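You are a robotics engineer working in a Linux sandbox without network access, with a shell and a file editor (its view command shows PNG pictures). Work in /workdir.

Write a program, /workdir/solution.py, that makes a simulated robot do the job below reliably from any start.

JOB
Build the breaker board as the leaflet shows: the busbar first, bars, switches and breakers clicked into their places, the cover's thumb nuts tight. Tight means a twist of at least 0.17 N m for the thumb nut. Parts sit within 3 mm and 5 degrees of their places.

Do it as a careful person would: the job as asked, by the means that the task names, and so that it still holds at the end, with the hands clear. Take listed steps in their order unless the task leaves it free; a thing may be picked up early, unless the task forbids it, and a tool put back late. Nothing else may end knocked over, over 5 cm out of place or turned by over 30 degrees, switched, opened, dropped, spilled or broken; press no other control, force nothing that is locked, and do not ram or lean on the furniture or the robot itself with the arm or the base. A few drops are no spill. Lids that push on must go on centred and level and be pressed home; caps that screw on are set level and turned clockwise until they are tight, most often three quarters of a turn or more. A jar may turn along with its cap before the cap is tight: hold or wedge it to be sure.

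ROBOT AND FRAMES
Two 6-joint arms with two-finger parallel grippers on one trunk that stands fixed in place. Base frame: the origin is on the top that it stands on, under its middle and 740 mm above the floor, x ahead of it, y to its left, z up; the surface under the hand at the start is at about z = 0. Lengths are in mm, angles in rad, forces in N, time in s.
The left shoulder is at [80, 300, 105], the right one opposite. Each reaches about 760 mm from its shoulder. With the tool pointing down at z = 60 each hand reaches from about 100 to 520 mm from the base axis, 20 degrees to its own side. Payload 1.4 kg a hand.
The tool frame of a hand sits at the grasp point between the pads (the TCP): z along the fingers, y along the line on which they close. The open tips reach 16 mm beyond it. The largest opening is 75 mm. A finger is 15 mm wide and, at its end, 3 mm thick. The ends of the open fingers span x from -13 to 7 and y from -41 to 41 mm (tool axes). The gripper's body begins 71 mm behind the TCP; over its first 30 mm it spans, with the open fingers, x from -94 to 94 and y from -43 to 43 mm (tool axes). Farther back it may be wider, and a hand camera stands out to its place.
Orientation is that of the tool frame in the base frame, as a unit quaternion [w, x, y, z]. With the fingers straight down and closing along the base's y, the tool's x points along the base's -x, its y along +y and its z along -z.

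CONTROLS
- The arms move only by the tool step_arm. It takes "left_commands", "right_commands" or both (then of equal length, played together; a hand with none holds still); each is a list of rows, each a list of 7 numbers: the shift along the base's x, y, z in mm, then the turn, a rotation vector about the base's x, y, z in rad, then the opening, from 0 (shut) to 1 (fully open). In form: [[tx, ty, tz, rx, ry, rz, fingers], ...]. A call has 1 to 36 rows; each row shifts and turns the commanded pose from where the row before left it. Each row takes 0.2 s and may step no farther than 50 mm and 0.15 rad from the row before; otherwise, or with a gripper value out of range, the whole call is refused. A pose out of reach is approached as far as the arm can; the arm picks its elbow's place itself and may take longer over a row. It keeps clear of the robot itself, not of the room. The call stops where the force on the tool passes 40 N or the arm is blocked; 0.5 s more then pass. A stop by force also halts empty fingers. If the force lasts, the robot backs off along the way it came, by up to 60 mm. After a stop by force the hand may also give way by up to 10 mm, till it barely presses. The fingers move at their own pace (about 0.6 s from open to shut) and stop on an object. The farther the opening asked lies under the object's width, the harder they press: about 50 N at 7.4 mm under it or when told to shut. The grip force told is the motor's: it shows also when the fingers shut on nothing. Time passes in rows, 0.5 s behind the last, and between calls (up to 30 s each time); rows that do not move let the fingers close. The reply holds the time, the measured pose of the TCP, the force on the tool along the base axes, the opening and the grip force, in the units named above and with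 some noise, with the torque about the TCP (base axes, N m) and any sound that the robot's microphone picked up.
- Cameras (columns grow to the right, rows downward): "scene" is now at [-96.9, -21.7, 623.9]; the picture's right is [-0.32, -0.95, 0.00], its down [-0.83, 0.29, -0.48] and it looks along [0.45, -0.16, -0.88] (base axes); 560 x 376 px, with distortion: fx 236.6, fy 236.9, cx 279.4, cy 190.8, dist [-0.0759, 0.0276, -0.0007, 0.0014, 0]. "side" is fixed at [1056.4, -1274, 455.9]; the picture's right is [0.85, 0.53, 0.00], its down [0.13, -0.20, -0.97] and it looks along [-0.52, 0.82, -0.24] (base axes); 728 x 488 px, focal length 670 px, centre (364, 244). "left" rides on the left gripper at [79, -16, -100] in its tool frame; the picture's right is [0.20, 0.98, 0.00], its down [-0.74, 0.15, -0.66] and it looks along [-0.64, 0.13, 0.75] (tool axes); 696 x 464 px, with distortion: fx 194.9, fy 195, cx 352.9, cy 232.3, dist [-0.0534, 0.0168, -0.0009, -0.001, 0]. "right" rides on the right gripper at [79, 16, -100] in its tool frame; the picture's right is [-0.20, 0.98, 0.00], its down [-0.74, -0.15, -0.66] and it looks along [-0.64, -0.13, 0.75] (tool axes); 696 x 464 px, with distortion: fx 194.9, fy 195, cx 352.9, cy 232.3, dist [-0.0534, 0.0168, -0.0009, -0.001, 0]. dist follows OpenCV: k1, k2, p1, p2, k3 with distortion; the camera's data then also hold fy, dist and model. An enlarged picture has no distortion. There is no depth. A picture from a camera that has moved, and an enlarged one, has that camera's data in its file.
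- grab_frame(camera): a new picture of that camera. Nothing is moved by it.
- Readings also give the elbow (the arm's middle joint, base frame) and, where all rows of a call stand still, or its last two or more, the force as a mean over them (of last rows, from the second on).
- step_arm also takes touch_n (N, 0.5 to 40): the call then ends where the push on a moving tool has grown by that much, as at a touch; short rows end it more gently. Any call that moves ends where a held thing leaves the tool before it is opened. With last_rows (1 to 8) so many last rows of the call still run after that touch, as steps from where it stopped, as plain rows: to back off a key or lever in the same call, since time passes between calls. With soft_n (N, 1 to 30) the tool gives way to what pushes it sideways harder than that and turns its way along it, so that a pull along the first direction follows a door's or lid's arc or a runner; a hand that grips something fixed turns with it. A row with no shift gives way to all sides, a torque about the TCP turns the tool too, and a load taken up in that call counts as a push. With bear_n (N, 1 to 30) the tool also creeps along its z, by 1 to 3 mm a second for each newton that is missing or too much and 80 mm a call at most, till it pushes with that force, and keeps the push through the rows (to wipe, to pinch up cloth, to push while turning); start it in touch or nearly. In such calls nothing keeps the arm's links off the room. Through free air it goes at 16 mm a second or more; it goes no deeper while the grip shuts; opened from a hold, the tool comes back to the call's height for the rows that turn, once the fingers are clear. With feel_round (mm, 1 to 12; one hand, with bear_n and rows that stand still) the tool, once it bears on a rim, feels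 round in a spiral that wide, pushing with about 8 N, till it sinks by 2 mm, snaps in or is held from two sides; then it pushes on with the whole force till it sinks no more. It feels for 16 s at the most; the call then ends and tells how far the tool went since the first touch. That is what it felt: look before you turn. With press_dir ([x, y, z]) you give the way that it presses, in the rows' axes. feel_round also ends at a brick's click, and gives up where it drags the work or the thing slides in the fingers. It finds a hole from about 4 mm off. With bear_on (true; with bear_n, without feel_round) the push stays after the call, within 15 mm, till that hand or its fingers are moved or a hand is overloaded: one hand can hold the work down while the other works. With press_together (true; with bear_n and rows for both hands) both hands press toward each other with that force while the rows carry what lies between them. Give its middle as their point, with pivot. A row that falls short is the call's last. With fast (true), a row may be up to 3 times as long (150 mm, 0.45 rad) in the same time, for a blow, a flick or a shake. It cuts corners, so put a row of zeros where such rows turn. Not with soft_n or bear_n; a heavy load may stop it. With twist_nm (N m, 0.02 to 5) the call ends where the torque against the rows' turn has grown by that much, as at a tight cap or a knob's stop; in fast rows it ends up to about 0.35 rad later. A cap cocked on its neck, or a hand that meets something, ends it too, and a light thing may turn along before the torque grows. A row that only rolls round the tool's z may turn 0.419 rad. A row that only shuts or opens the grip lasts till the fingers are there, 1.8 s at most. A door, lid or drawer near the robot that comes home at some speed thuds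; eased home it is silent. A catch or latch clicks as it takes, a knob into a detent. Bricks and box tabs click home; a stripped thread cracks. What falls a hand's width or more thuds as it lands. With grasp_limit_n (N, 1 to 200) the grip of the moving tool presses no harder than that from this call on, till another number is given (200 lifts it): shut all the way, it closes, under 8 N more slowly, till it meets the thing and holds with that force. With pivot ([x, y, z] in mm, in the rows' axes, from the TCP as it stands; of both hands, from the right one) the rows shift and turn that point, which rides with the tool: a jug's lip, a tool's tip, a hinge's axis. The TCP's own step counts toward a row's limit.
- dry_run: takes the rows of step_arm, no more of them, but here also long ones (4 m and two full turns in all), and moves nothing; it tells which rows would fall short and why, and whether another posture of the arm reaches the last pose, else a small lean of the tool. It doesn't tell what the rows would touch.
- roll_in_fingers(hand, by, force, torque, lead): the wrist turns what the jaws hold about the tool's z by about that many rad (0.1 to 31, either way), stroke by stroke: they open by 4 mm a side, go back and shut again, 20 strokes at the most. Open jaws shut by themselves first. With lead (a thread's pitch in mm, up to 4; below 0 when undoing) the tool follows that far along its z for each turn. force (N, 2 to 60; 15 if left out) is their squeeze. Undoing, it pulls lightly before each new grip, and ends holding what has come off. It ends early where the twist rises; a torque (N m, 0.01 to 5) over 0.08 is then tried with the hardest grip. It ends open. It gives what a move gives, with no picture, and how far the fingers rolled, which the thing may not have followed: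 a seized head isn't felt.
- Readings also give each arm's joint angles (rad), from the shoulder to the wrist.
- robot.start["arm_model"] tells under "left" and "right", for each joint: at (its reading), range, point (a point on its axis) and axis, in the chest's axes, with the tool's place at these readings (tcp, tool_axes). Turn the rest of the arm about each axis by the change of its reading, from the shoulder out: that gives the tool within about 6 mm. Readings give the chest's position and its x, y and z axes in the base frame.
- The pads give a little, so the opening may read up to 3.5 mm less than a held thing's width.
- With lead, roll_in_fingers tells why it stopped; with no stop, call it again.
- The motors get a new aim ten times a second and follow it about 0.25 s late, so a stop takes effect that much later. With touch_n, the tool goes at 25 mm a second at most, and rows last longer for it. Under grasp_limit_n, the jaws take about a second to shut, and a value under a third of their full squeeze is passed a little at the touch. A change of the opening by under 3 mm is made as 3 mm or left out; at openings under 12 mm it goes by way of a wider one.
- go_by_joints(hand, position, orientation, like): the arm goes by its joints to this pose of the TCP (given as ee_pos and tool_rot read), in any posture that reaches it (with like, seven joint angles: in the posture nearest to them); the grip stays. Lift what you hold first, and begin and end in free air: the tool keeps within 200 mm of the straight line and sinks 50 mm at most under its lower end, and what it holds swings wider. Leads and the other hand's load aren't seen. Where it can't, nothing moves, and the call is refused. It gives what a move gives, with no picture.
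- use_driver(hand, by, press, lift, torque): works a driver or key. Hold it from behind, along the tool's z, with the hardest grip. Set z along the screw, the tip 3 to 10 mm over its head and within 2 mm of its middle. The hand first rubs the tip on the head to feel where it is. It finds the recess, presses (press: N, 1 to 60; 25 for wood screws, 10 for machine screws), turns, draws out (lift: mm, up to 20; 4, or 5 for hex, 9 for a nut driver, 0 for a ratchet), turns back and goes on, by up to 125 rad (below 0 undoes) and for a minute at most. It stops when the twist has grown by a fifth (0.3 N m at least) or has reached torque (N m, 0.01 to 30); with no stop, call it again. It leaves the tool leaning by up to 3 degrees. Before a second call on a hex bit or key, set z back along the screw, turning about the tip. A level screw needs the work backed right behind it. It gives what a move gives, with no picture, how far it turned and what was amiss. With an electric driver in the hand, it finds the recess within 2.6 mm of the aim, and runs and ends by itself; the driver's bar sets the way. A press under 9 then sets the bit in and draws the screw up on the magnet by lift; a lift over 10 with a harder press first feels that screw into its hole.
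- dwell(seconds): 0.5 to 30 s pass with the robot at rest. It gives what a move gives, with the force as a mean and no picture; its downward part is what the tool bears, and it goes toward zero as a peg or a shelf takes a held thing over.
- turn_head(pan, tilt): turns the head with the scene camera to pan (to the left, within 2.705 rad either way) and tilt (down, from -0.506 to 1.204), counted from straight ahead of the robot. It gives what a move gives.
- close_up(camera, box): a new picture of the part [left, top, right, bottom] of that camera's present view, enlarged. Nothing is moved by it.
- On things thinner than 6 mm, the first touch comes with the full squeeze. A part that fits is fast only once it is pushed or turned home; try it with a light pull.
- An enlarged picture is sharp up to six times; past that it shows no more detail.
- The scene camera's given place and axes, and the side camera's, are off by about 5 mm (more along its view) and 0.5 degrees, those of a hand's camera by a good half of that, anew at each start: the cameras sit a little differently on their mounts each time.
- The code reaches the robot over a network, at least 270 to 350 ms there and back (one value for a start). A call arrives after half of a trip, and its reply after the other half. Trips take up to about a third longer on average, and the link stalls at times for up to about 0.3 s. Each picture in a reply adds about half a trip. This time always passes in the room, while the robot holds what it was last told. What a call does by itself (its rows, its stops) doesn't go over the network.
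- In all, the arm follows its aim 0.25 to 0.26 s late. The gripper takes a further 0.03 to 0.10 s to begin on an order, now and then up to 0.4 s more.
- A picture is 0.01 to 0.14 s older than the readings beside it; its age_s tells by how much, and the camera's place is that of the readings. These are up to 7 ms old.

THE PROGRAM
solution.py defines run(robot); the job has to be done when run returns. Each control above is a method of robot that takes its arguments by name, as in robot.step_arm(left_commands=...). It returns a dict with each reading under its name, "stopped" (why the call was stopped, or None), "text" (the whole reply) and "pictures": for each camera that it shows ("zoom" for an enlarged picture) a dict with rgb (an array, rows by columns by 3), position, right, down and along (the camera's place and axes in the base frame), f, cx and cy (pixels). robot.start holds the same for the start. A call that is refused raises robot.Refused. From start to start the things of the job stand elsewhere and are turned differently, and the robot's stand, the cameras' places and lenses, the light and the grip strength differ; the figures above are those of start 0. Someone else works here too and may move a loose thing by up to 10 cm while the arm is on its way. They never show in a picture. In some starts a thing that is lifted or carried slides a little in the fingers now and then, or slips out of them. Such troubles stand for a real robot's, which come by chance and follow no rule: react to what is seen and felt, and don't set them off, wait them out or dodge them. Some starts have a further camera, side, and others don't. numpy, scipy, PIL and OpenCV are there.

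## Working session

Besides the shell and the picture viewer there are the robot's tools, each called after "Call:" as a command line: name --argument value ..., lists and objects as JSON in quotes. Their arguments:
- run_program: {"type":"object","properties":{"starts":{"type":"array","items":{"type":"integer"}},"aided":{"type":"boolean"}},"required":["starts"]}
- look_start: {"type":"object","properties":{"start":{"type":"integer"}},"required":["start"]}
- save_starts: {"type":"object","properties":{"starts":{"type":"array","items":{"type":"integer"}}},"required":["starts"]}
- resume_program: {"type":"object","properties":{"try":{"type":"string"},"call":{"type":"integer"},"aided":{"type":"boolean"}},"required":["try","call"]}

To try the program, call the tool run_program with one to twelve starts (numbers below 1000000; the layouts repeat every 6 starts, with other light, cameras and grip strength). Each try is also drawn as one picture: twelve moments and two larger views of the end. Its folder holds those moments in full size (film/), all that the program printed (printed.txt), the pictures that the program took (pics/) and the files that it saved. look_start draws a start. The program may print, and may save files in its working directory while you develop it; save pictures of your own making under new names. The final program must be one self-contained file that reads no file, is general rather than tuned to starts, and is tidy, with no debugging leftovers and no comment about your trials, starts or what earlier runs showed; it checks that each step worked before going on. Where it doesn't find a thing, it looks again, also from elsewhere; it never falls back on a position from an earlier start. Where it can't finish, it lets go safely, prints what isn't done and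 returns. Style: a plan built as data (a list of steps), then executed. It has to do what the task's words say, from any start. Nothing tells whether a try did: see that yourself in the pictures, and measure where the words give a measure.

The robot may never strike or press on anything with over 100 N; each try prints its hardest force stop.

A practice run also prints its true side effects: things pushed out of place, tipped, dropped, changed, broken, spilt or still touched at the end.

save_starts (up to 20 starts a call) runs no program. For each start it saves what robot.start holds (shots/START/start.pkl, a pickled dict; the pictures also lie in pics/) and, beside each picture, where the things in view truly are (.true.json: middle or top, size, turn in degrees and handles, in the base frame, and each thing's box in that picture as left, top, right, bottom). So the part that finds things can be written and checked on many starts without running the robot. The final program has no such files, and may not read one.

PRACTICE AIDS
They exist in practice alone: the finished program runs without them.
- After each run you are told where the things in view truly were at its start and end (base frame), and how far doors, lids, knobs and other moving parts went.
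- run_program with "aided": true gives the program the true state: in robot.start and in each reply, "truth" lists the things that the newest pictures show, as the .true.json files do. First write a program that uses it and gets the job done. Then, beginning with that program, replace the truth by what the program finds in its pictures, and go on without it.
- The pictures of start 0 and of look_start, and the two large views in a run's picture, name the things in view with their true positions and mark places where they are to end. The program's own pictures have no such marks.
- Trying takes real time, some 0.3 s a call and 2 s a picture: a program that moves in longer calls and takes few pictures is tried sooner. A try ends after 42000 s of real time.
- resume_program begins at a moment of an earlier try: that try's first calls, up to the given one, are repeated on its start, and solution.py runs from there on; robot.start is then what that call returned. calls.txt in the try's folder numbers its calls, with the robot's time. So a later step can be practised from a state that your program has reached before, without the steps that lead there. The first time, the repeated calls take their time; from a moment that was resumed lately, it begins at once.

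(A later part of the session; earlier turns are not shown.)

Call:
resume_program --try "021_start18" --call 636 --aided true

```text
start 18: the program ran to its end; ended at 1562 s after 368 calls; force stops 0; side effects: sb nut0 is still touched; picture: runs/022_start18/film.png
truly, at the start (base frame, mm): comb busbar middle [437.0, -408.0, 10.0], turned -21.0 degrees; breaker board cover middle [661.0, -305.0, 41.0], turned -43.0 degrees; blue neutral bar middle [491.0, -336.0, 10.0], turned -57.0 degrees; green earth bar middle [594.0, -419.0, 10.0], turned -34.0 degrees; black main switch middle [326.0, 147.0, 37.0], turned -11.0 degrees; orange safety switch middle [213.0, -238.0, 37.0], turned -66.0 degrees; red breaker middle [219.0, -54.0, 37.0], turned -54.0 degrees; yellow breaker middle [360.0, 1.0, 37.0], turned -58.0 degrees; yellow breaker middle [123.0, 44.0, 37.0], turned -71.0 degrees; blue breaker middle [126.0, -107.0, 37.0], turned -72.0 degrees; blue breaker middle [220.0, 194.0, 37.0], turned -43.0 degrees; green breaker middle [335.0, 50.0, 37.0], turned -49.0 degrees; thumb nut middle [300.0, -280.0, 9.0], turned -62.0 degrees; thumb nut middle [367.0, -284.0, 9.0], turned -48.0 degrees; torch middle [297.0, 410.0, 22.0], turned -25.0 degrees; leaflet middle [639.0, 34.0, 133.0], turned -44.0 degrees
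truly, at the end (base frame, mm): comb busbar middle [385.0, -182.0, 14.0], turned -45.0 degrees; breaker board cover middle [411.0, -155.0, 55.0], turned -45.0 degrees; blue neutral bar middle [421.0, -76.0, 28.0], turned -45.0 degrees; green earth bar middle [489.0, -144.0, 28.0], turned -45.0 degrees; black main switch middle [359.0, -105.0, 62.0], turned -45.0 degrees; orange safety switch middle [385.0, -130.0, 62.0], turned -45.0 degrees; red breaker middle [404.0, -149.0, 64.0], turned -45.0 degrees; yellow breaker middle [429.0, -175.0, 64.0], turned -45.0 degrees; yellow breaker middle [416.0, -162.0, 62.0], turned -45.0 degrees; blue breaker middle [442.0, -187.0, 62.0], turned -45.0 degrees; blue breaker middle [455.0, -200.0, 62.0], turned -45.0 degrees; green breaker middle [467.0, -213.0, 62.0], turned -45.0 degrees; thumb nut middle [288.0, -119.0, 97.0], turned -35.0 degrees; thumb nut middle [367.0, -284.0, 9.0], turned -48.0 degrees; torch middle [297.0, 410.0, 22.0], turned -25.0 degrees; leaflet middle [639.0, 34.0, 133.0], turned -44.0 degrees
[649] TROUBLE a part has slipped out of the fingers
calls 1004 pics 148 sim 1561s real 624s cpu 58s built 12
```

```bash
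cd /workdir && ls && ls runs && wc -l src/* && cat runs/022_start18/log.txt | head -300
```

```text
__pycache__
board.pkl
board2.pkl
board3.pkl
cal.pkl
dev.py
dump.py
exp
found12.pkl
found13.pkl
found14.pkl
found15.pkl
found16.pkl
found17.pkl
kin_test.py
mk
models_dev.py
mont.py
o1.txt
o2.txt
orbit.pkl
pics
runs
shots
show.py
solution.py
src
src_bak1
src_old
start0
sub.py
t.py
t2.py
t3.py
test_find.py
test_plan.py
002_start1
003_start0
003_start1
003_start2
003_start3
003_start4
003_start5
004_start6
005_start6
006_start6
007_start6
008_start6
009_start6
010_start6
011_start6
012_start6
013_start6
014_start6
015_start12
015_start13
015_start14
015_start15
015_start16
015_start17
016_start12
017_start18
018_start18
019_start18
020_start18
021_start18
022_start18
  129 src/a_geom.py
  144 src/b_shape.py
  105 src/c_models.py
   85 src/cc_kinds.py
  248 src/d_view.py
   91 src/dd_find.py
  261 src/e_arm.py
  190 src/f_world.py
  202 src/g_plan.py
  178 src/h_hand.py
  108 src/i_job.py
 1741 total
[636] STEP 10 green breaker t=0
[636] MOVE green breaker [335.5  38.3] right cost 4.8 tip [-2.  0. 50.] tilt 13 lean 0 w 45 direct
[636]    travel left [400. 291. 113.] height 200 spare 1.0 margins [ 7. 22.]
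[637]       truth comb busbar [385.0, -182.0, 14.0] -45.0 {'tilt': 0, 'foot_top_z': [4.0, 24.0]}
[637]       truth breaker board cover [661.0, -305.0, 41.0] -43.0 {'tilt': 0, 'foot_top_z': [0.0, 82.0]}
[637]       truth blue neutral bar [421.0, -76.0, 28.0] -45.0 {'tilt': 0, 'foot_top_z': [18.0, 37.0]}
[637]       truth green earth bar [489.0, -144.0, 28.0] -45.0 {'tilt': 0, 'foot_top_z': [18.0, 37.0]}
[637]       truth black main switch [359.0, -105.0, 62.0] -45.0 {'tilt': 0, 'foot_top_z': [25.0, 100.0]}
[637]       truth orange safety switch [385.0, -130.0, 62.0] -45.0 {'tilt': 0, 'foot_top_z': [25.0, 100.0]}
[637]       truth red breaker [403.0, -149.0, 64.0] -45.0 {'tilt': 0, 'foot_top_z': [26.0, 101.0]}
[637]       truth yellow breaker [429.0, -174.0, 64.0] -45.0 {'tilt': 0, 'foot_top_z': [26.0, 101.0]}
[637]       truth yellow breaker [416.0, -162.0, 62.0] -45.0 {'tilt': 0, 'foot_top_z': [25.0, 100.0]}
[637]       truth blue breaker [442.0, -187.0, 62.0] -45.0 {'tilt': 0, 'foot_top_z': [25.0, 100.0]}
[637]       truth blue breaker [455.0, -200.0, 62.0] -45.0 {'tilt': 0, 'foot_top_z': [25.0, 100.0]}
[637]       truth green breaker [332.0, 44.0, 37.0] -7.0 {'tilt': 0, 'foot_top_z': [0.0, 75.0]}
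[637]       truth thumb nut [300.0, -280.0, 9.0] -62.0 {'tilt': 0, 'foot_top_z': [0.0, 18.0]}
[637]       truth thumb nut [367.0, -284.0, 9.0] -48.0 {'tilt': 0, 'foot_top_z': [0.0, 18.0]}
[637]       truth torch [297.0, 410.0, 22.0] -25.0 {'tilt': 0, 'foot_top_z': [0.0, 44.0]}
[637]       truth leaflet [639.0, 34.0, 133.0] -44.0 {'tilt': 0, 'foot_top_z': [0.0, 265.0]}
[637]    travel right [320.  40. 109.] height 145 spare 1 margins [22. 21.]
[641]    match green breaker [(0.78, 618)] [ 1.7 -2.5  2.   0.1 -0.  -0.3]
[644]    match green breaker [(0.75, 618)] [ 1.6 -0.3  0.   0.  -0.1  0.1]
[647]   at grasp [ 0.6 -0.6  0.7 -0.3  0.2  0. ] [1.7 1.3 2.3]
[648]       truth green breaker [332.0, 43.0, 37.0] -7.0 {'tilt': 0, 'foot_top_z': [0.0, 75.0]}
[649]       truth green breaker [326.0, 50.0, 38.0] -7.0 {'tilt': 3, 'foot_top_z': [0.0, 75.0]}
[649]    ! step_arm stopped in row 5 (right hand): the held thing left the tool; the commanded pose is now the measured one ['stopped in row 5 (right hand): the held thing left the tool; the commanded pose is now the measured one']
[649] TROUBLE a part has slipped out of the fingers
[650]       truth green breaker [328.0, 50.0, 37.0] -7.0 {'tilt': 0, 'foot_top_z': [0.0, 75.0]}
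[651]    travel right [ 218. -609.  120.] height 145 spare 1.0 margins [ 1. 22.]
[664] find cover [(0.76, [665.0, -314.0], -43), (0.43, [520.0, 73.0], 136), (0.1, [105.0, -507.0], -61)]
[664] find green breaker [(0.76, [333.0, 43.0], -8)]
[664] find thumb nut [(0.69, [370.0, -292.0], -9), (0.63, [303.0, -288.0], 3), (0.26, [740.0, -366.0], 1)]
[664] find thumb nut [(0.63, [303.0, -288.0], 3), (0.26, [740.0, -366.0], 1), (0.23, [753.0, -372.0], -1)]
[664] STEP 10 green breaker t=1082
[664] MOVE green breaker [333.   43.4] left cost 2.1 tip [-2.  0. 50.] tilt 6 lean 0 w 45 [310.  40.]
[664]    travel left [325.  44. 111.] height 200 spare 1 margins [22. 21.]
[667]    match green breaker [(0.82, 609)] [-2.1  2.8 -1.4  0.5  0.2 -0.1]
[670]    match green breaker [(0.8, 608)] [ 0.3 -0.  -0.7  0.  -0.1 -0. ]
[673]   at grasp [ 0.5 -0.   0.5  0.2  0.5 -0.1] [-1.8  1.9  0.8]
[674]       truth green breaker [328.0, 50.0, 37.0] -8.0 {'tilt': 0, 'foot_top_z': [0.0, 75.0]}
[675]       truth green breaker [328.0, 51.0, 57.0] -7.0 {'tilt': 1, 'foot_top_z': [20.0, 95.0]}
[676]       truth green breaker [328.0, 52.0, 58.0] -7.0 {'tilt': 1, 'foot_top_z': [20.0, 95.0]}
[677]    match green breaker [(0.75, 572)] [ 0.9  0.6 -0.4  0.2 -0.   0.2]
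[677]   in hand [ 1.4  0.2  0.3  0.3 -0.5  0.1] 44.6
[677]    travel left [308.  37.  88.] height 95 spare 1.0 margins [20. 22.]
[678]       truth green breaker [306.0, 46.0, 57.0] 54.0 {'tilt': 0, 'foot_top_z': [19.0, 94.0]}
[679]       truth green breaker [307.0, 46.0, 57.0] 54.0 {'tilt': 0, 'foot_top_z': [19.0, 94.0]}
[680]    match green breaker [(0.76, 570)] [ 0.1  0.  -0.2  0.1  0.   0. ]
[681]       truth green breaker [304.0, 42.0, 44.0] 54.0 {'tilt': 1, 'foot_top_z': [6.0, 82.0]}
[682]       truth green breaker [304.0, 43.0, 38.0] 54.0 {'tilt': 1, 'foot_top_z': [0.0, 75.0]}
[682]   put down [-2.6  2.7 -1.2  1.4  0.1 -0.2] [-1.3  0.8  1.4]
[684]       truth green breaker [304.0, 43.0, 37.0] 53.0 {'tilt': 0, 'foot_top_z': [0.0, 75.0]}
[687]    match green breaker [(0.81, 606)] [-0.2 -0.9  0.3 -0.7 -0.7 -0.2]
[687] MOVE green breaker [305.7  38.3] right cost 1.8 tip [-2.  0. 50.] tilt 13 lean 0 w 45 direct
[687]    travel left [400. 290. 113.] height 200 spare 1.0 margins [ 8. 22.]
[688]    travel right [297.  26. 109.] height 145 spare 1 margins [22. 21.]
[692]    match green breaker [(0.8, 615)] [-0.3 -1.5  1.8  0.7 -0.8  0. ]
[695]    match green breaker [(0.76, 606)] [ 0.8 -0.7  0.7  0.3 -0.3 -0.1]
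[697]   at grasp [ 1.1 -0.2  0.   0.3 -0.1  0.2] [1.1 1.2 1.3]
[698]       truth green breaker [305.0, 42.0, 37.0] 53.0 {'tilt': 0, 'foot_top_z': [0.0, 75.0]}
[699]       truth green breaker [304.0, 41.0, 59.0] 53.0 {'tilt': 1, 'foot_top_z': [22.0, 97.0]}
[701]    match green breaker [(0.73, 576)] [ 1.1 -0.4  0.3 -0.2 -0.3 -0.2]
[701]   in hand [ 1.7  0.2  0.3  0.1 -0.   0.1] 44.6
[701]    travel right [ 472. -222.  123.] height 200 spare 1 margins [22.  9.]
[702]       truth green breaker [472.0, -218.0, 95.0] -45.0 {'tilt': 1, 'foot_top_z': [58.0, 133.0]}
[703]       truth green breaker [473.0, -218.0, 95.0] -45.0 {'tilt': 1, 'foot_top_z': [58.0, 133.0]}
[704]    match board [(0.51, 760)] [ 1.8 -2.  -1.4 -0.4 -0.2 -0.2]
[704]    match green breaker [(0.57, 468)] [-0.1 -0.1  0.1 -0.1 -0.2  0.1]
[705]       truth green breaker [470.0, -215.0, 79.0] -45.0 {'tilt': 1, 'foot_top_z': [41.0, 117.0]}
[707]       truth green breaker [471.0, -215.0, 79.0] -45.0 {'tilt': 1, 'foot_top_z': [41.0, 116.0]}
[707]    match board [(0.5, 796)] [-1.6  1.4  1.   0.   0.1  0.1]
[707]    match green breaker [(0.56, 334)] [ 0.3 -0.   0.  -0.1 -0.3 -0. ]
[708]       truth green breaker [468.0, -213.0, 82.0] -45.0 {'tilt': 1, 'foot_top_z': [44.0, 119.0]}
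[709]       truth green breaker [467.0, -213.0, 82.0] -45.0 {'tilt': 1, 'foot_top_z': [44.0, 120.0]}
[709]   lined True [ 0.4  0.1 19.   0.3 -0.3 -0.1]
[711]    match board [(0.5, 797)] [ 0.   0.5 -0.5  0.2  0.   0.1]
[711]    match green breaker [(0.49, 404)] [ 0.2 -0.1 -0.  -0.  -0.2 -0.1]
[712]   lined True [ 0.7  0.3 19.5  0.2 -0.5  0.2]
[713]       truth green breaker [467.0, -214.0, 76.0] -45.0 {'tilt': 1, 'foot_top_z': [39.0, 114.0]}
[714]       truth green breaker [467.0, -214.0, 73.0] -45.0 {'tilt': 1, 'foot_top_z': [35.0, 111.0]}
[715]       truth green breaker [468.0, -213.0, 73.0] -45.0 {'tilt': 1, 'foot_top_z': [35.0, 110.0]}
[716]       truth green breaker [468.0, -214.0, 69.0] -45.0 {'tilt': 2, 'foot_top_z': [31.0, 107.0]}
[718]    match board [(0.5, 823)] [ 0.7 -0.6 -1.  -0.2 -0.  -0.1]
[718]    match green breaker [(0.59, 283)] [-0.2  0.   0.1  0.   0.  -0. ]
[718]   dipped [ 1.3 -0.6  6.6 -1.2  0.2  0.1] [-1.  -0.7 -0.4]
[719]       truth blue breaker [455.0, -200.0, 62.0] -46.0 {'tilt': 0, 'foot_top_z': [25.0, 100.0]}
[719]       truth green breaker [469.0, -213.0, 71.0] -45.0 {'tilt': 1, 'foot_top_z': [33.0, 109.0]}
[719]    ! step_arm None ['heard: pop']
[720]       truth green breaker [468.0, -213.0, 71.0] -45.0 {'tilt': 1, 'foot_top_z': [33.0, 109.0]}
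[721]       truth blue breaker [454.0, -200.0, 62.0] -46.0 {'tilt': 1, 'foot_top_z': [25.0, 100.0]}
[724]       truth green breaker [468.0, -213.0, 70.0] -45.0 {'tilt': 1, 'foot_top_z': [32.0, 108.0]}
[724]    ! step_arm None ['heard: snap']
[729]       truth blue breaker [454.0, -201.0, 62.0] -46.0 {'tilt': 1, 'foot_top_z': [25.0, 100.0]}
[729]    ! step_arm None ['heard: pop']
[729]   lined False [ 2.   2.4  8.7  2.2 -1.5 -0. ]
[731]    match board [(0.5, 776)] [-0.6  0.9  0.3  0.3  0.1 -0.1]
[731]    match green breaker [(0.58, 287)] [-0.6  0.   0.   0.   0.6 -0. ]
[732]       truth blue breaker [455.0, -201.0, 62.0] -45.0 {'tilt': 0, 'foot_top_z': [25.0, 100.0]}
[732]       truth green breaker [468.0, -214.0, 74.0] -45.0 {'tilt': 3, 'foot_top_z': [35.0, 113.0]}
[732]    ! step_arm None ['heard: snap']
[733]       truth green breaker [468.0, -215.0, 73.0] -45.0 {'tilt': 2, 'foot_top_z': [34.0, 112.0]}
[734]       truth green breaker [468.0, -215.0, 71.0] -45.0 {'tilt': 2, 'foot_top_z': [33.0, 110.0]}
[741]   lined False [ 1.8  0.7  8.9  2.  -0.7  0. ]
[742]       truth green breaker [468.0, -215.0, 70.0] -45.0 {'tilt': 3, 'foot_top_z': [31.0, 109.0]}
[745]    match board [(0.5, 751)] [-1.4  0.1 -0.9 -0.2  0.3  0.1]
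[745]    match green breaker [(0.6, 289)] [-1.6 -0.  -0.  -0.1  1.5 -0.1]
[745]   dipped [ 1.6  0.3  7.5  1.9  0.8 -0.3] [-3.1 -2.3  5. ]
[746]       truth blue breaker [454.0, -200.0, 62.0] -45.0 {'tilt': 0, 'foot_top_z': [25.0, 100.0]}
[746]       truth green breaker [467.0, -213.0, 74.0] -45.0 {'tilt': 3, 'foot_top_z': [35.0, 113.0]}
[746]    ! step_arm None ['heard: pop']
[748]    match board [(0.51, 780)] [ 0.   0.3  0.4  0.1 -0.1  0. ]
[748]    match green breaker [(0.59, 299)] [-0.  -0.  -0.1 -0.   0.1 -0. ]
[749]       truth green breaker [467.0, -212.0, 74.0] -45.0 {'tilt': 2, 'foot_top_z': [35.0, 113.0]}
[751]       truth green breaker [467.0, -212.0, 73.0] -45.0 {'tilt': 2, 'foot_top_z': [35.0, 112.0]}
[752]   lined True [ 0.8  0.3  8.1  0.7  0.3 -0.3]
[754]    match board [(0.52, 786)] [ 0.3 -0.5 -0.6 -0.1 -0.1 -0. ]
[754]    match green breaker [(0.58, 287)] [-0. -0.  0. -0. -0. -0.]
[754]   lined True [ 0.5  0.7  8.6  0.8  0.3 -0.3]
[755]       truth green breaker [468.0, -214.0, 66.0] -45.0 {'tilt': 2, 'foot_top_z': [28.0, 103.0]}
[756]       truth green breaker [468.0, -214.0, 65.0] -45.0 {'tilt': 2, 'foot_top_z': [27.0, 103.0]}
[758]    match board [(0.5, 784)] [-0.7  0.4 -0.3  0.   0.1  0. ]
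[758]    match green breaker [(0.62, 256)] [-0.1  0.  -0.   0.1  0.2 -0. ]
[758]   dipped [ 1.4  0.1  2.4  0.1  0.7 -0.2] [-0.7 -2.2  4.8]
[759]       truth green breaker [468.0, -214.0, 64.0] -45.0 {'tilt': 2, 'foot_top_z': [26.0, 102.0]}
[759]   press 10 [ 0.8 -1.8  6.1] [0.1 0.3 0.1]
[760]   press 15 [ 2.2 -1.4 11.7] [0.1 0.3 0.1]
[761]   press 20 [ 1.9 -1.2 18.5] [0.1 0.3 0.1]
[762]       truth green breaker [468.0, -214.0, 63.0] -45.0 {'tilt': 2, 'foot_top_z': [26.0, 101.0]}
[762]   press 25 [ 2.  -0.9 23.7] [0.  0.3 0.1]
[763]    ! step_arm None ['heard: snap, snap']
[763]   press 30 [ 2.  -0.7 27.9] [-0.2 -0.2 -0.1]
[765]       truth green breaker [467.0, -213.0, 62.0] -45.0 {'tilt': 0, 'foot_top_z': [25.0, 100.0]}
[768]    match board [(0.51, 851)] [ 0.6  0.5  0.7  0.1 -0.1  0. ]
[768]    match green breaker [(0.61, 225)] [ 0.4 -0.   0.  -0.1 -0.9  0. ]
[768]   seated green breaker [ 0.4 -0.  -0.  -0.1 -0.8 -0. ]
[768] STEP 11 cover t=1248
[768] MOVE cover [ 664.6 -313.5] right cost 7.5 tip [ -3. -48.  68.] tilt 36 lean 0 w 14 [ 520. -410.]
[768]    travel right [ 604. -322.  117.] height 145 spare 1.0 margins [ 4. 17.]
[772]    match cover [(0.67, 1665)] [ 2.6 -3.1 -1.  -0.3 -0.4 -0.3]
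[776]    match cover [(0.65, 1543)] [ 1.   1.  -0.4  0.2 -0.2 -0.1]
[779]   at grasp [ 0.1  0.7 -0.4 -0.1 -0.5  0. ] [3.5 0.1 3.7]
[781]       truth breaker board cover [652.0, -306.0, 54.0] -43.0 {'tilt': 3, 'foot_top_z': [6.0, 101.0]}
[782]       truth breaker board cover [651.0, -306.0, 53.0] -43.0 {'tilt': 3, 'foot_top_z': [6.0, 101.0]}
[784]    match cover [(0.58, 1572)] [ 0.1  1.7  0.3  0.2 -0.2  0.1]
[784]   in hand [-1.1  0.4 -0.5  0.1  0.5  0. ] 13.6
[784]    travel right [ 521. -459.  103.] height 120 spare 0.4 margins [ 8. 22.]
[785]       truth breaker board cover [505.0, -403.0, 48.0] 15.0 {'tilt': 3, 'foot_top_z': [1.0, 96.0]}
[786]       truth breaker board cover [506.0, -403.0, 49.0] 15.0 {'tilt': 2, 'foot_top_z': [2.0, 95.0]}
[788]    match cover [(0.66, 2293)] [ 1.   0.4  0.4  0.2 -1.   0. ]
[789]       truth breaker board cover [510.0, -403.0, 44.0] 15.0 {'tilt': 1, 'foot_top_z': [0.0, 87.0]}
[790]       truth breaker board cover [511.0, -403.0, 43.0] 15.0 {'tilt': 1, 'foot_top_z': [0.0, 87.0]}
[791]       truth breaker board cover [514.0, -402.0, 42.0] 16.0 {'tilt': 1, 'foot_top_z': [0.0, 84.0]}
[792]       truth breaker board cover [516.0, -402.0, 41.0] 16.0 {'tilt': 0, 'foot_top_z': [0.0, 82.0]}
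[792]   put down [ 1.9  1.9 -1.6  0.3 -0.1  0.5] [-1.8  0.2  3. ]
[798]    match cover [(0.7, 1543)] [-0.4 -1.5 -2.6 -0.2 -0.1 -0.2]
[798] MOVE cover [ 521.7 -409. ] right cost 3.5 tip [ -3. -48.  68.] tilt 30 lean 0 w 14 direct
[798]    travel right [ 502. -464.  120.] height 120 spare 0.0 margins [13. 18.]
[802]    match cover [(0.75, 1541)] [ 3.   1.  -0.3  0.1 -0.6  0.2]
[806]    match cover [(0.72, 2349)] [-2.2  0.3 -0.3  0.   0.2 -0.2]
[808]   at grasp [-0.5 -0.8 -0.3  0.1 -0.4  0.1] [-1.2  1.8  0.7]
[810]       truth breaker board cover [510.0, -399.0, 55.0] 16.0 {'tilt': 2, 'foot_top_z': [9.0, 101.0]}
[813]    match cover [(0.68, 2163)] [ 0.4 -0.1  0.1  0.1 -0.1 -0.1]
[813]   in hand [-0.9  0.3 -0.3 -0.   0.3 -0. ] 13.6
[813]    travel right [ 373. -189.  194.] height 200 spare -0.8 margins [10. 22.]
[814]       truth breaker board cover [405.0, -155.0, 148.0] -44.0 {'tilt': 3, 'foot_top_z': [102.0, 194.0]}
[817]    match board [(0.31, 828)] [ 0.7  0.   0.8  0.1  0.2 -0. ]
[817]    match cover [(0.59, 2175)] [ 0.1  0.   0.  -0.1  0.  -0.1]
[818]       truth breaker board cover [407.0, -155.0, 76.0] -44.0 {'tilt': 1, 'foot_top_z': [33.0, 119.0]}
[821]    match board [(0.32, 674)] [ 3.4 -0.4 -1.3  0.  -0.3 -0.4]
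[821]    match cover [(0.66, 1986)] [-0.2 -0.2 -3.3 -0.2  0.2 -0.1]
[822]       truth breaker board cover [409.0, -156.0, 74.0] -45.0 {'tilt': 0, 'foot_top_z': [33.0, 116.0]}
[823]       truth breaker board cover [410.0, -156.0, 74.0] -45.0 {'tilt': 0, 'foot_top_z': [33.0, 116.0]}
[824]       truth breaker board cover [410.0, -156.0, 76.0] -45.0 {'tilt': 1, 'foot_top_z': [34.0, 118.0]}
[824]   lined True [-0.   0.9 23.1  0.7 -0.1  0.1]
[827]       truth breaker board cover [411.0, -156.0, 77.0] -45.0 {'tilt': 1, 'foot_top_z': [34.0, 119.0]}
[827]    match board [(0.4, 602)] [ 0.   0.7  0.3  0.2 -0.  -0. ]
[827]    match cover [(0.69, 1994)] [ 0.3 -0.1 -0.2  0.  -0.1  0.1]
[828]       truth breaker board cover [411.0, -156.0, 80.0] -45.0 {'tilt': 1, 'foot_top_z': [37.0, 123.0]}
[832]       truth breaker board cover [411.0, -156.0, 78.0] -45.0 {'tilt': 1, 'foot_top_z': [35.0, 121.0]}
[833]       truth breaker board cover [410.0, -157.0, 76.0] -45.0 {'tilt': 1, 'foot_top_z': [34.0, 118.0]}
[834]       truth breaker board cover [409.0, -157.0, 76.0] -45.0 {'tilt': 1, 'foot_top_z': [34.0, 118.0]}
[836]       truth breaker board cover [413.0, -155.0, 80.0] -45.0 {'tilt': 1, 'foot_top_z': [37.0, 124.0]}
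[837]       truth breaker board cover [409.0, -157.0, 75.0] -45.0 {'tilt': 0, 'foot_top_z': [33.0, 117.0]}
[837]   lined False [-0.6 -1.5 20.9  0.5 -0.3  0.1]
[838]       truth breaker board cover [410.0, -157.0, 73.0] -45.0 {'tilt': 0, 'foot_top_z': [31.0, 115.0]}
[838]       truth red breaker [404.0, -149.0, 64.0] -46.0 {'tilt': 1, 'foot_top_z': [25.0, 102.0]}
[838]       truth yellow breaker [429.0, -174.0, 64.0] -46.0 {'tilt': 1, 'foot_top_z': [26.0, 102.0]}
[839]       truth breaker board cover [412.0, -155.0, 72.0] -45.0 {'tilt': 1, 'foot_top_z': [30.0, 115.0]}
[839]       truth red breaker [405.0, -148.0, 64.0] -45.0 {'tilt': 3, 'foot_top_z': [24.0, 104.0]}
[839]       truth yellow breaker [431.0, -174.0, 64.0] -45.0 {'tilt': 3, 'foot_top_z': [24.0, 104.0]}
[844]    match board [(0.3, 550)] [-0.1  0.2 -1.2 -0.  -0.   0.1]
[844]    match cover [(0.67, 1995)] [-0.3  0.1  0.2  0.   0.1 -0.1]
[844]   dipped [ 0.6  1.5 18.8  0.4 -0.1 -0.1] [-2.6 -2.1  1. ]
[845]       truth breaker board cover [411.0, -156.0, 74.0] -45.0 {'tilt': 0, 'foot_top_z': [33.0, 115.0]}
[845]       truth red breaker [404.0, -149.0, 64.0] -45.0 {'tilt': 0, 'foot_top_z': [26.0, 101.0]}
[845]       truth yellow breaker [429.0, -175.0, 64.0] -45.0 {'tilt': 0, 'foot_top_z': [26.0, 101.0]}
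[846]       truth red breaker [404.0, -150.0, 64.0] -45.0 {'tilt': 0, 'foot_top_z': [26.0, 101.0]}
[848]    match board [(0.38, 545)] [ 0.2  0.   0.3 -0.  -0.   0. ]
[848]    match cover [(0.69, 1997)] [-0.  0.  0.  0. -0.  0.]
[849]   lined True [ 0.1  0.8 21.4  0.1  0.  -0.1]
[852]       truth breaker board cover [411.0, -156.0, 75.0] -45.0 {'tilt': 0, 'foot_top_z': [34.0, 115.0]}
[852]    match board [(0.38, 549)] [ 0.1  0.2  0.4  0.  -0.   0. ]
[852]    match cover [(0.7, 1999)] [ 0.1 -0.1 -0.1  0.  -0.   0. ]
[852]   lined True [ 0.1  0.5 21.   0.1  0.  -0.1]
[853]       truth breaker board cover [411.0, -156.0, 71.0] -45.0 {'tilt': 1, 'foot_top_z': [29.0, 113.0]}
[854]       truth breaker board cover [411.0, -156.0, 70.0] -45.0 {'tilt': 1, 'foot_top_z': [29.0, 112.0]}
[857]    match board [(0.41, 652)] [-0.7 -0.3  0.5 -0.  -0.2 -0.1]
[857]    match cover [(0.72, 1745)] [-0.1  0.   0.1 -0.   0.1 -0.1]
[857]   dipped [ 0.2  0.5 16.  -0.6  0.5 -0. ] [-1.1 -1.  -3. ]
[858]       truth breaker board cover [411.0, -156.0, 73.0] -45.0 {'tilt': 1, 'foot_top_z': [30.0, 115.0]}
[858]   lined True [ 0.6  1.1 18.8  0.9 -0.  -0.1]
[861]    match board [(0.37, 551)] [-0.  -0.  -0.3 -0.1  0.1  0. ]
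[861]    match cover [(0.68, 1985)] [ 0.   0.   0.  -0.1 -0.   0. ]
[861]   lined True [ 0.6  1.1 19.1  0.9 -0.2 -0.1]
[862]       truth breaker board cover [410.0, -156.0, 66.0] -45.0 {'tilt': 0, 'foot_top_z': [25.0, 107.0]}
[865]    match board [(0.39, 682)] [ 0.1  0.2 -0.6 -0.   0.1 -0. ]
[865]    match cover [(0.71, 1568)] [ 0.5 -0.3 -0.4  0.1 -0.1  0.1]
[865]   dipped [ 0.4 -0.9 11.9 -0.1 -0.   0.1] [-1.  -0.9 -2.8]
[866]       truth breaker board cover [409.0, -156.0, 69.0] -45.0 {'tilt': 0, 'foot_top_z': [28.0, 111.0]}
[869]    match board [(0.38, 712)] [ 0.1  0.3  0.2  0.1  0.  -0. ]
[869]    match cover [(0.71, 1624)] [-0.  0.  0. -0.  0. -0.]
[870]       truth breaker board cover [411.0, -155.0, 72.0] -45.0 {'tilt': 0, 'foot_top_z': [30.0, 113.0]}
[874]       truth breaker board cover [410.0, -154.0, 71.0] -45.0 {'tilt': 0, 'foot_top_z': [30.0, 113.0]}
[877]       truth breaker board cover [410.0, -154.0, 72.0] -45.0 {'tilt': 0, 'foot_top_z': [30.0, 113.0]}
[879]       truth breaker board cover [410.0, -153.0, 72.0] -45.0 {'tilt': 1, 'foot_top_z': [30.0, 115.0]}
[879]   lined False [-0.5  1.1 18.5  0.8  0.3 -0. ]
[882]    match board [(0.35, 575)] [ 1.4 -0.6  0.6 -0.  -0.1 -0.2]
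[882]    match cover [(0.69, 1944)] [-0.4  0.1  0.3 -0.1  0.1 -0.1]
[888]   lined True [ 0.   1.7 18.   0.8 -0.1 -0. ]
[889]       truth breaker board cover [411.0, -156.0, 68.0] -45.0 {'tilt': 0, 'foot_top_z': [27.0, 108.0]}
[890]       truth breaker board cover [411.0, -156.0, 67.0] -45.0 {'tilt': 0, 'foot_top_z': [27.0, 108.0]}
[892]    match board [(0.39, 661)] [-0.9 -0.3 -0.6  0.1  0.2  0. ]
[892]    match cover [(0.73, 1524)] [ 0.4 -0.2 -0.3  0.1 -0.1  0.1]
[892]   dipped [ 1.9 -0.  12.8 -0.2 -0.3 -0.1] [-1.  -0.4 -2.6]
[896]    match board [(0.33, 661)] [ 0.4  1.4  0.4  0.4 -0.1  0.1]
[896]    match cover [(0.73, 1781)] [-0.6  0.2  0.4 -0.2  0.1 -0.2]
[897]       truth breaker board cover [410.0, -155.0, 78.0] -44.0 {'tilt': 1, 'foot_top_z': [35.0, 122.0]}
[898]       truth breaker board cover [410.0, -155.0, 78.0] -45.0 {'tilt': 2, 'foot_top_z': [34.0, 122.0]}
[899]       truth breaker board cover [410.0, -155.0, 77.0] -45.0 {'tilt': 1, 'foot_top_z': [34.0, 121.0]}
[902]       truth breaker board cover [410.0, -156.0, 77.0] -45.0 {'tilt': 1, 'foot_top_z': [34.0, 121.0]}
[905]       truth breaker board cover [410.0, -157.0, 78.0] -45.0 {'tilt': 1, 'foot_top_z': [34.0, 122.0]}
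[907]       truth breaker board cover [410.0, -156.0, 78.0] -45.0 {'tilt': 1, 'foot_top_z': [34.0, 121.0]}
[907]   lined False [ 0.5  0.2 22.9  1.  -0.4  0. ]
[910]    match board [(0.39, 625)] [ 0.6 -0.7 -0.8 -0.3 -0.1 -0.1]
[910]    match cover [(0.69, 1971)] [-0.1  0.   0.1 -0.   0.  -0. ]
[911]       truth breaker board cover [407.0, -157.0, 74.0] -45.0 {'tilt': 1, 'foot_top_z': [32.0, 116.0]}
[912]       truth breaker board cover [409.0, -156.0, 76.0] -45.0 {'tilt': 1, 'foot_top_z': [33.0, 119.0]}
[913]       truth breaker board cover [411.0, -155.0, 79.0] -45.0 {'tilt': 2, 'foot_top_z': [35.0, 123.0]}
[918]       truth breaker board cover [409.0, -157.0, 77.0] -45.0 {'tilt': 1, 'foot_top_z': [33.0, 120.0]}
[920]       truth breaker board cover [410.0, -157.0, 77.0] -45.0 {'tilt': 1, 'foot_top_z': [33.0, 121.0]}
[920]   lined False [ 0.9 -0.2 23.4  1.3 -0.5 -0. ]
[921]       truth breaker board cover [410.0, -157.0, 67.0] -45.0 {'tilt': 0, 'foot_top_z': [26.0, 108.0]}
[924]    match board [(0.39, 691)] [ 0.5  0.1 -0.5 -0.1 -0.1 -0.1]
[924]    match cover [(0.71, 1563)] [ 0.6 -0.3 -0.5  0.1 -0.2  0.2]
[924]   dipped [ 0.5 -1.4 13.1  0.  -0.1  0.2] [-1.6 -0.8 -2.8]
[925]       truth breaker board cover [412.0, -156.0, 72.0] -45.0 {'tilt': 0, 'foot_top_z': [30.0, 113.0]}
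[926]       truth breaker board cover [412.0, -156.0, 73.0] -45.0 {'tilt': 1, 'foot_top_z': [31.0, 115.0]}
[929]       truth breaker board cover [409.0, -155.0, 71.0] -45.0 {'tilt': 0, 'foot_top_z': [29.0, 112.0]}
[930]       truth breaker board cover [410.0, -155.0, 71.0] -45.0 {'tilt': 0, 'foot_top_z': [29.0, 112.0]}
[935]   lined False [ 0.5 -0.3 17.9  0.6  0.1 -0.1]
[938]    match board [(0.34, 661)] [ 1.2 -0.   1.4  0.3 -0.5 -0.2]
[938]    match cover [(0.72, 1815)] [-0.6  0.3  0.4 -0.1  0.2 -0.2]
[939]       truth breaker board cover [411.0, -157.0, 72.0] -45.0 {'tilt': 1, 'foot_top_z': [30.0, 114.0]}
[940]       truth breaker board cover [411.0, -156.0, 72.0] -45.0 {'tilt': 1, 'foot_top_z': [30.0, 114.0]}
[940]   lined True [ 0.3  0.4 17.7  0.1 -0.   0. ]
[941]       truth breaker board cover [410.0, -157.0, 64.0] -45.0 {'tilt': 1, 'foot_top_z': [22.0, 107.0]}
[944]    match board [(0.39, 685)] [-0.4  0.3 -1.4 -0.1  0.3  0.1]
[944]    match cover [(0.71, 1556)] [ 0.8 -0.3 -0.5  0.1 -0.2  0.3]
[944]   dipped [ 1.1 -1.8 10.4 -0.9 -0.2  0.1] [-1.2 -1.  -2.9]
[945]       truth breaker board cover [410.0, -156.0, 64.0] -45.0 {'tilt': 1, 'foot_top_z': [22.0, 107.0]}
[946]       truth breaker board cover [411.0, -156.0, 65.0] -45.0 {'tilt': 1, 'foot_top_z': [24.0, 107.0]}
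[947]       truth breaker board cover [411.0, -155.0, 71.0] -45.0 {'tilt': 0, 'foot_top_z': [29.0, 112.0]}
[948]       truth breaker board cover [410.0, -155.0, 70.0] -45.0 {'tilt': 0, 'foot_top_z': [29.0, 111.0]}
[949]       truth breaker board cover [410.0, -155.0, 65.0] -45.0 {'tilt': 1, 'foot_top_z': [24.0, 107.0]}
[950]       truth breaker board cover [410.0, -155.0, 66.0] -45.0 {'tilt': 0, 'foot_top_z': [24.0, 107.0]}
[952]       truth breaker board cover [411.0, -155.0, 67.0] -45.0 {'tilt': 0, 'foot_top_z': [26.0, 109.0]}
[953]       truth breaker board cover [411.0, -155.0, 68.0] -45.0 {'tilt': 0, 'foot_top_z': [26.0, 109.0]}
[954]   lined False [ 0.5  0.2 14.1 -0.1 -0.1 -0.2]
[957]    match board [(0.41, 669)] [-2.1  0.3  1.6  0.4  0.5  0.2]
[957]    match cover [(0.77, 1394)] [-0.4  0.2  0.3 -0.1  0.1 -0.1]
[958]       truth breaker board cover [410.0, -155.0, 68.0] -45.0 {'tilt': 0, 'foot_top_z': [27.0, 109.0]}
[959]       truth breaker board cover [409.0, -154.0, 70.0] -44.0 {'tilt': 0, 'foot_top_z': [29.0, 111.0]}
[960]       truth breaker board cover [410.0, -154.0, 69.0] -45.0 {'tilt': 0, 'foot_top_z': [28.0, 111.0]}
[967]   lined False [ 0.2  0.5 13.7 -0.4 -0.2 -0. ]
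[968]       truth breaker board cover [410.0, -155.0, 57.0] -45.0 {'tilt': 2, 'foot_top_z': [13.0, 100.0]}
[969]       truth breaker board cover [411.0, -156.0, 56.0] -45.0 {'tilt': 2, 'foot_top_z': [13.0, 100.0]}
[974]    match board [(0.36, 701)] [ 1.9 -0.5 -2.  -0.4 -0.3 -0.1]
[974]    match cover [(0.67, 1162)] [-1.4  2.7  2.6  1.1  0.1 -0.5]
[974]   dipped [-1.1  0.2  3.6 -1.7  0.3 -0.6] [-6.1 -1.7  5. ]
[975]   press 10 [-2.2 -0.6  4.6] [ 0.1 -0.6  0.2]
[977]       truth breaker board cover [411.0, -156.0, 55.0] -45.0 {'tilt': 0, 'foot_top_z': [14.0, 95.0]}
[978]       truth breaker board cover [411.0, -155.0, 55.0] -45.0 {'tilt': 0, 'foot_top_z': [14.0, 95.0]}
[981]    match board [(0.45, 699)] [-0.2  0.6  0.9  0.  -0.   0.1]
[981]    match cover [(0.78, 1472)] [-0.1  0.8  0.5  0.1 -0.  -0.1]
[981]   seated cover [-0.1  0.8  0.5  0.1 -0.  -0.1]
[981] STEP 12 thumb nut t=1524
[981] MOVE thumb nut [ 303.3 -287.8] right cost 0.0 tip [0. 0. 5.] tilt 4 lean 0 w 25 direct
[981]    travel right [ 302. -284.   66.] height 145 spare 1.0 margins [11. 22.]
[984]    match thumb nut [(0.57, 269)] [ 0.3 -2.7 -4.2  0.1  0.1 -0.3]
[984]    match thumb nut [(0.58, 142)] [-1.4 -1.5 -0.4  0.1  0.2 -0. ]
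```

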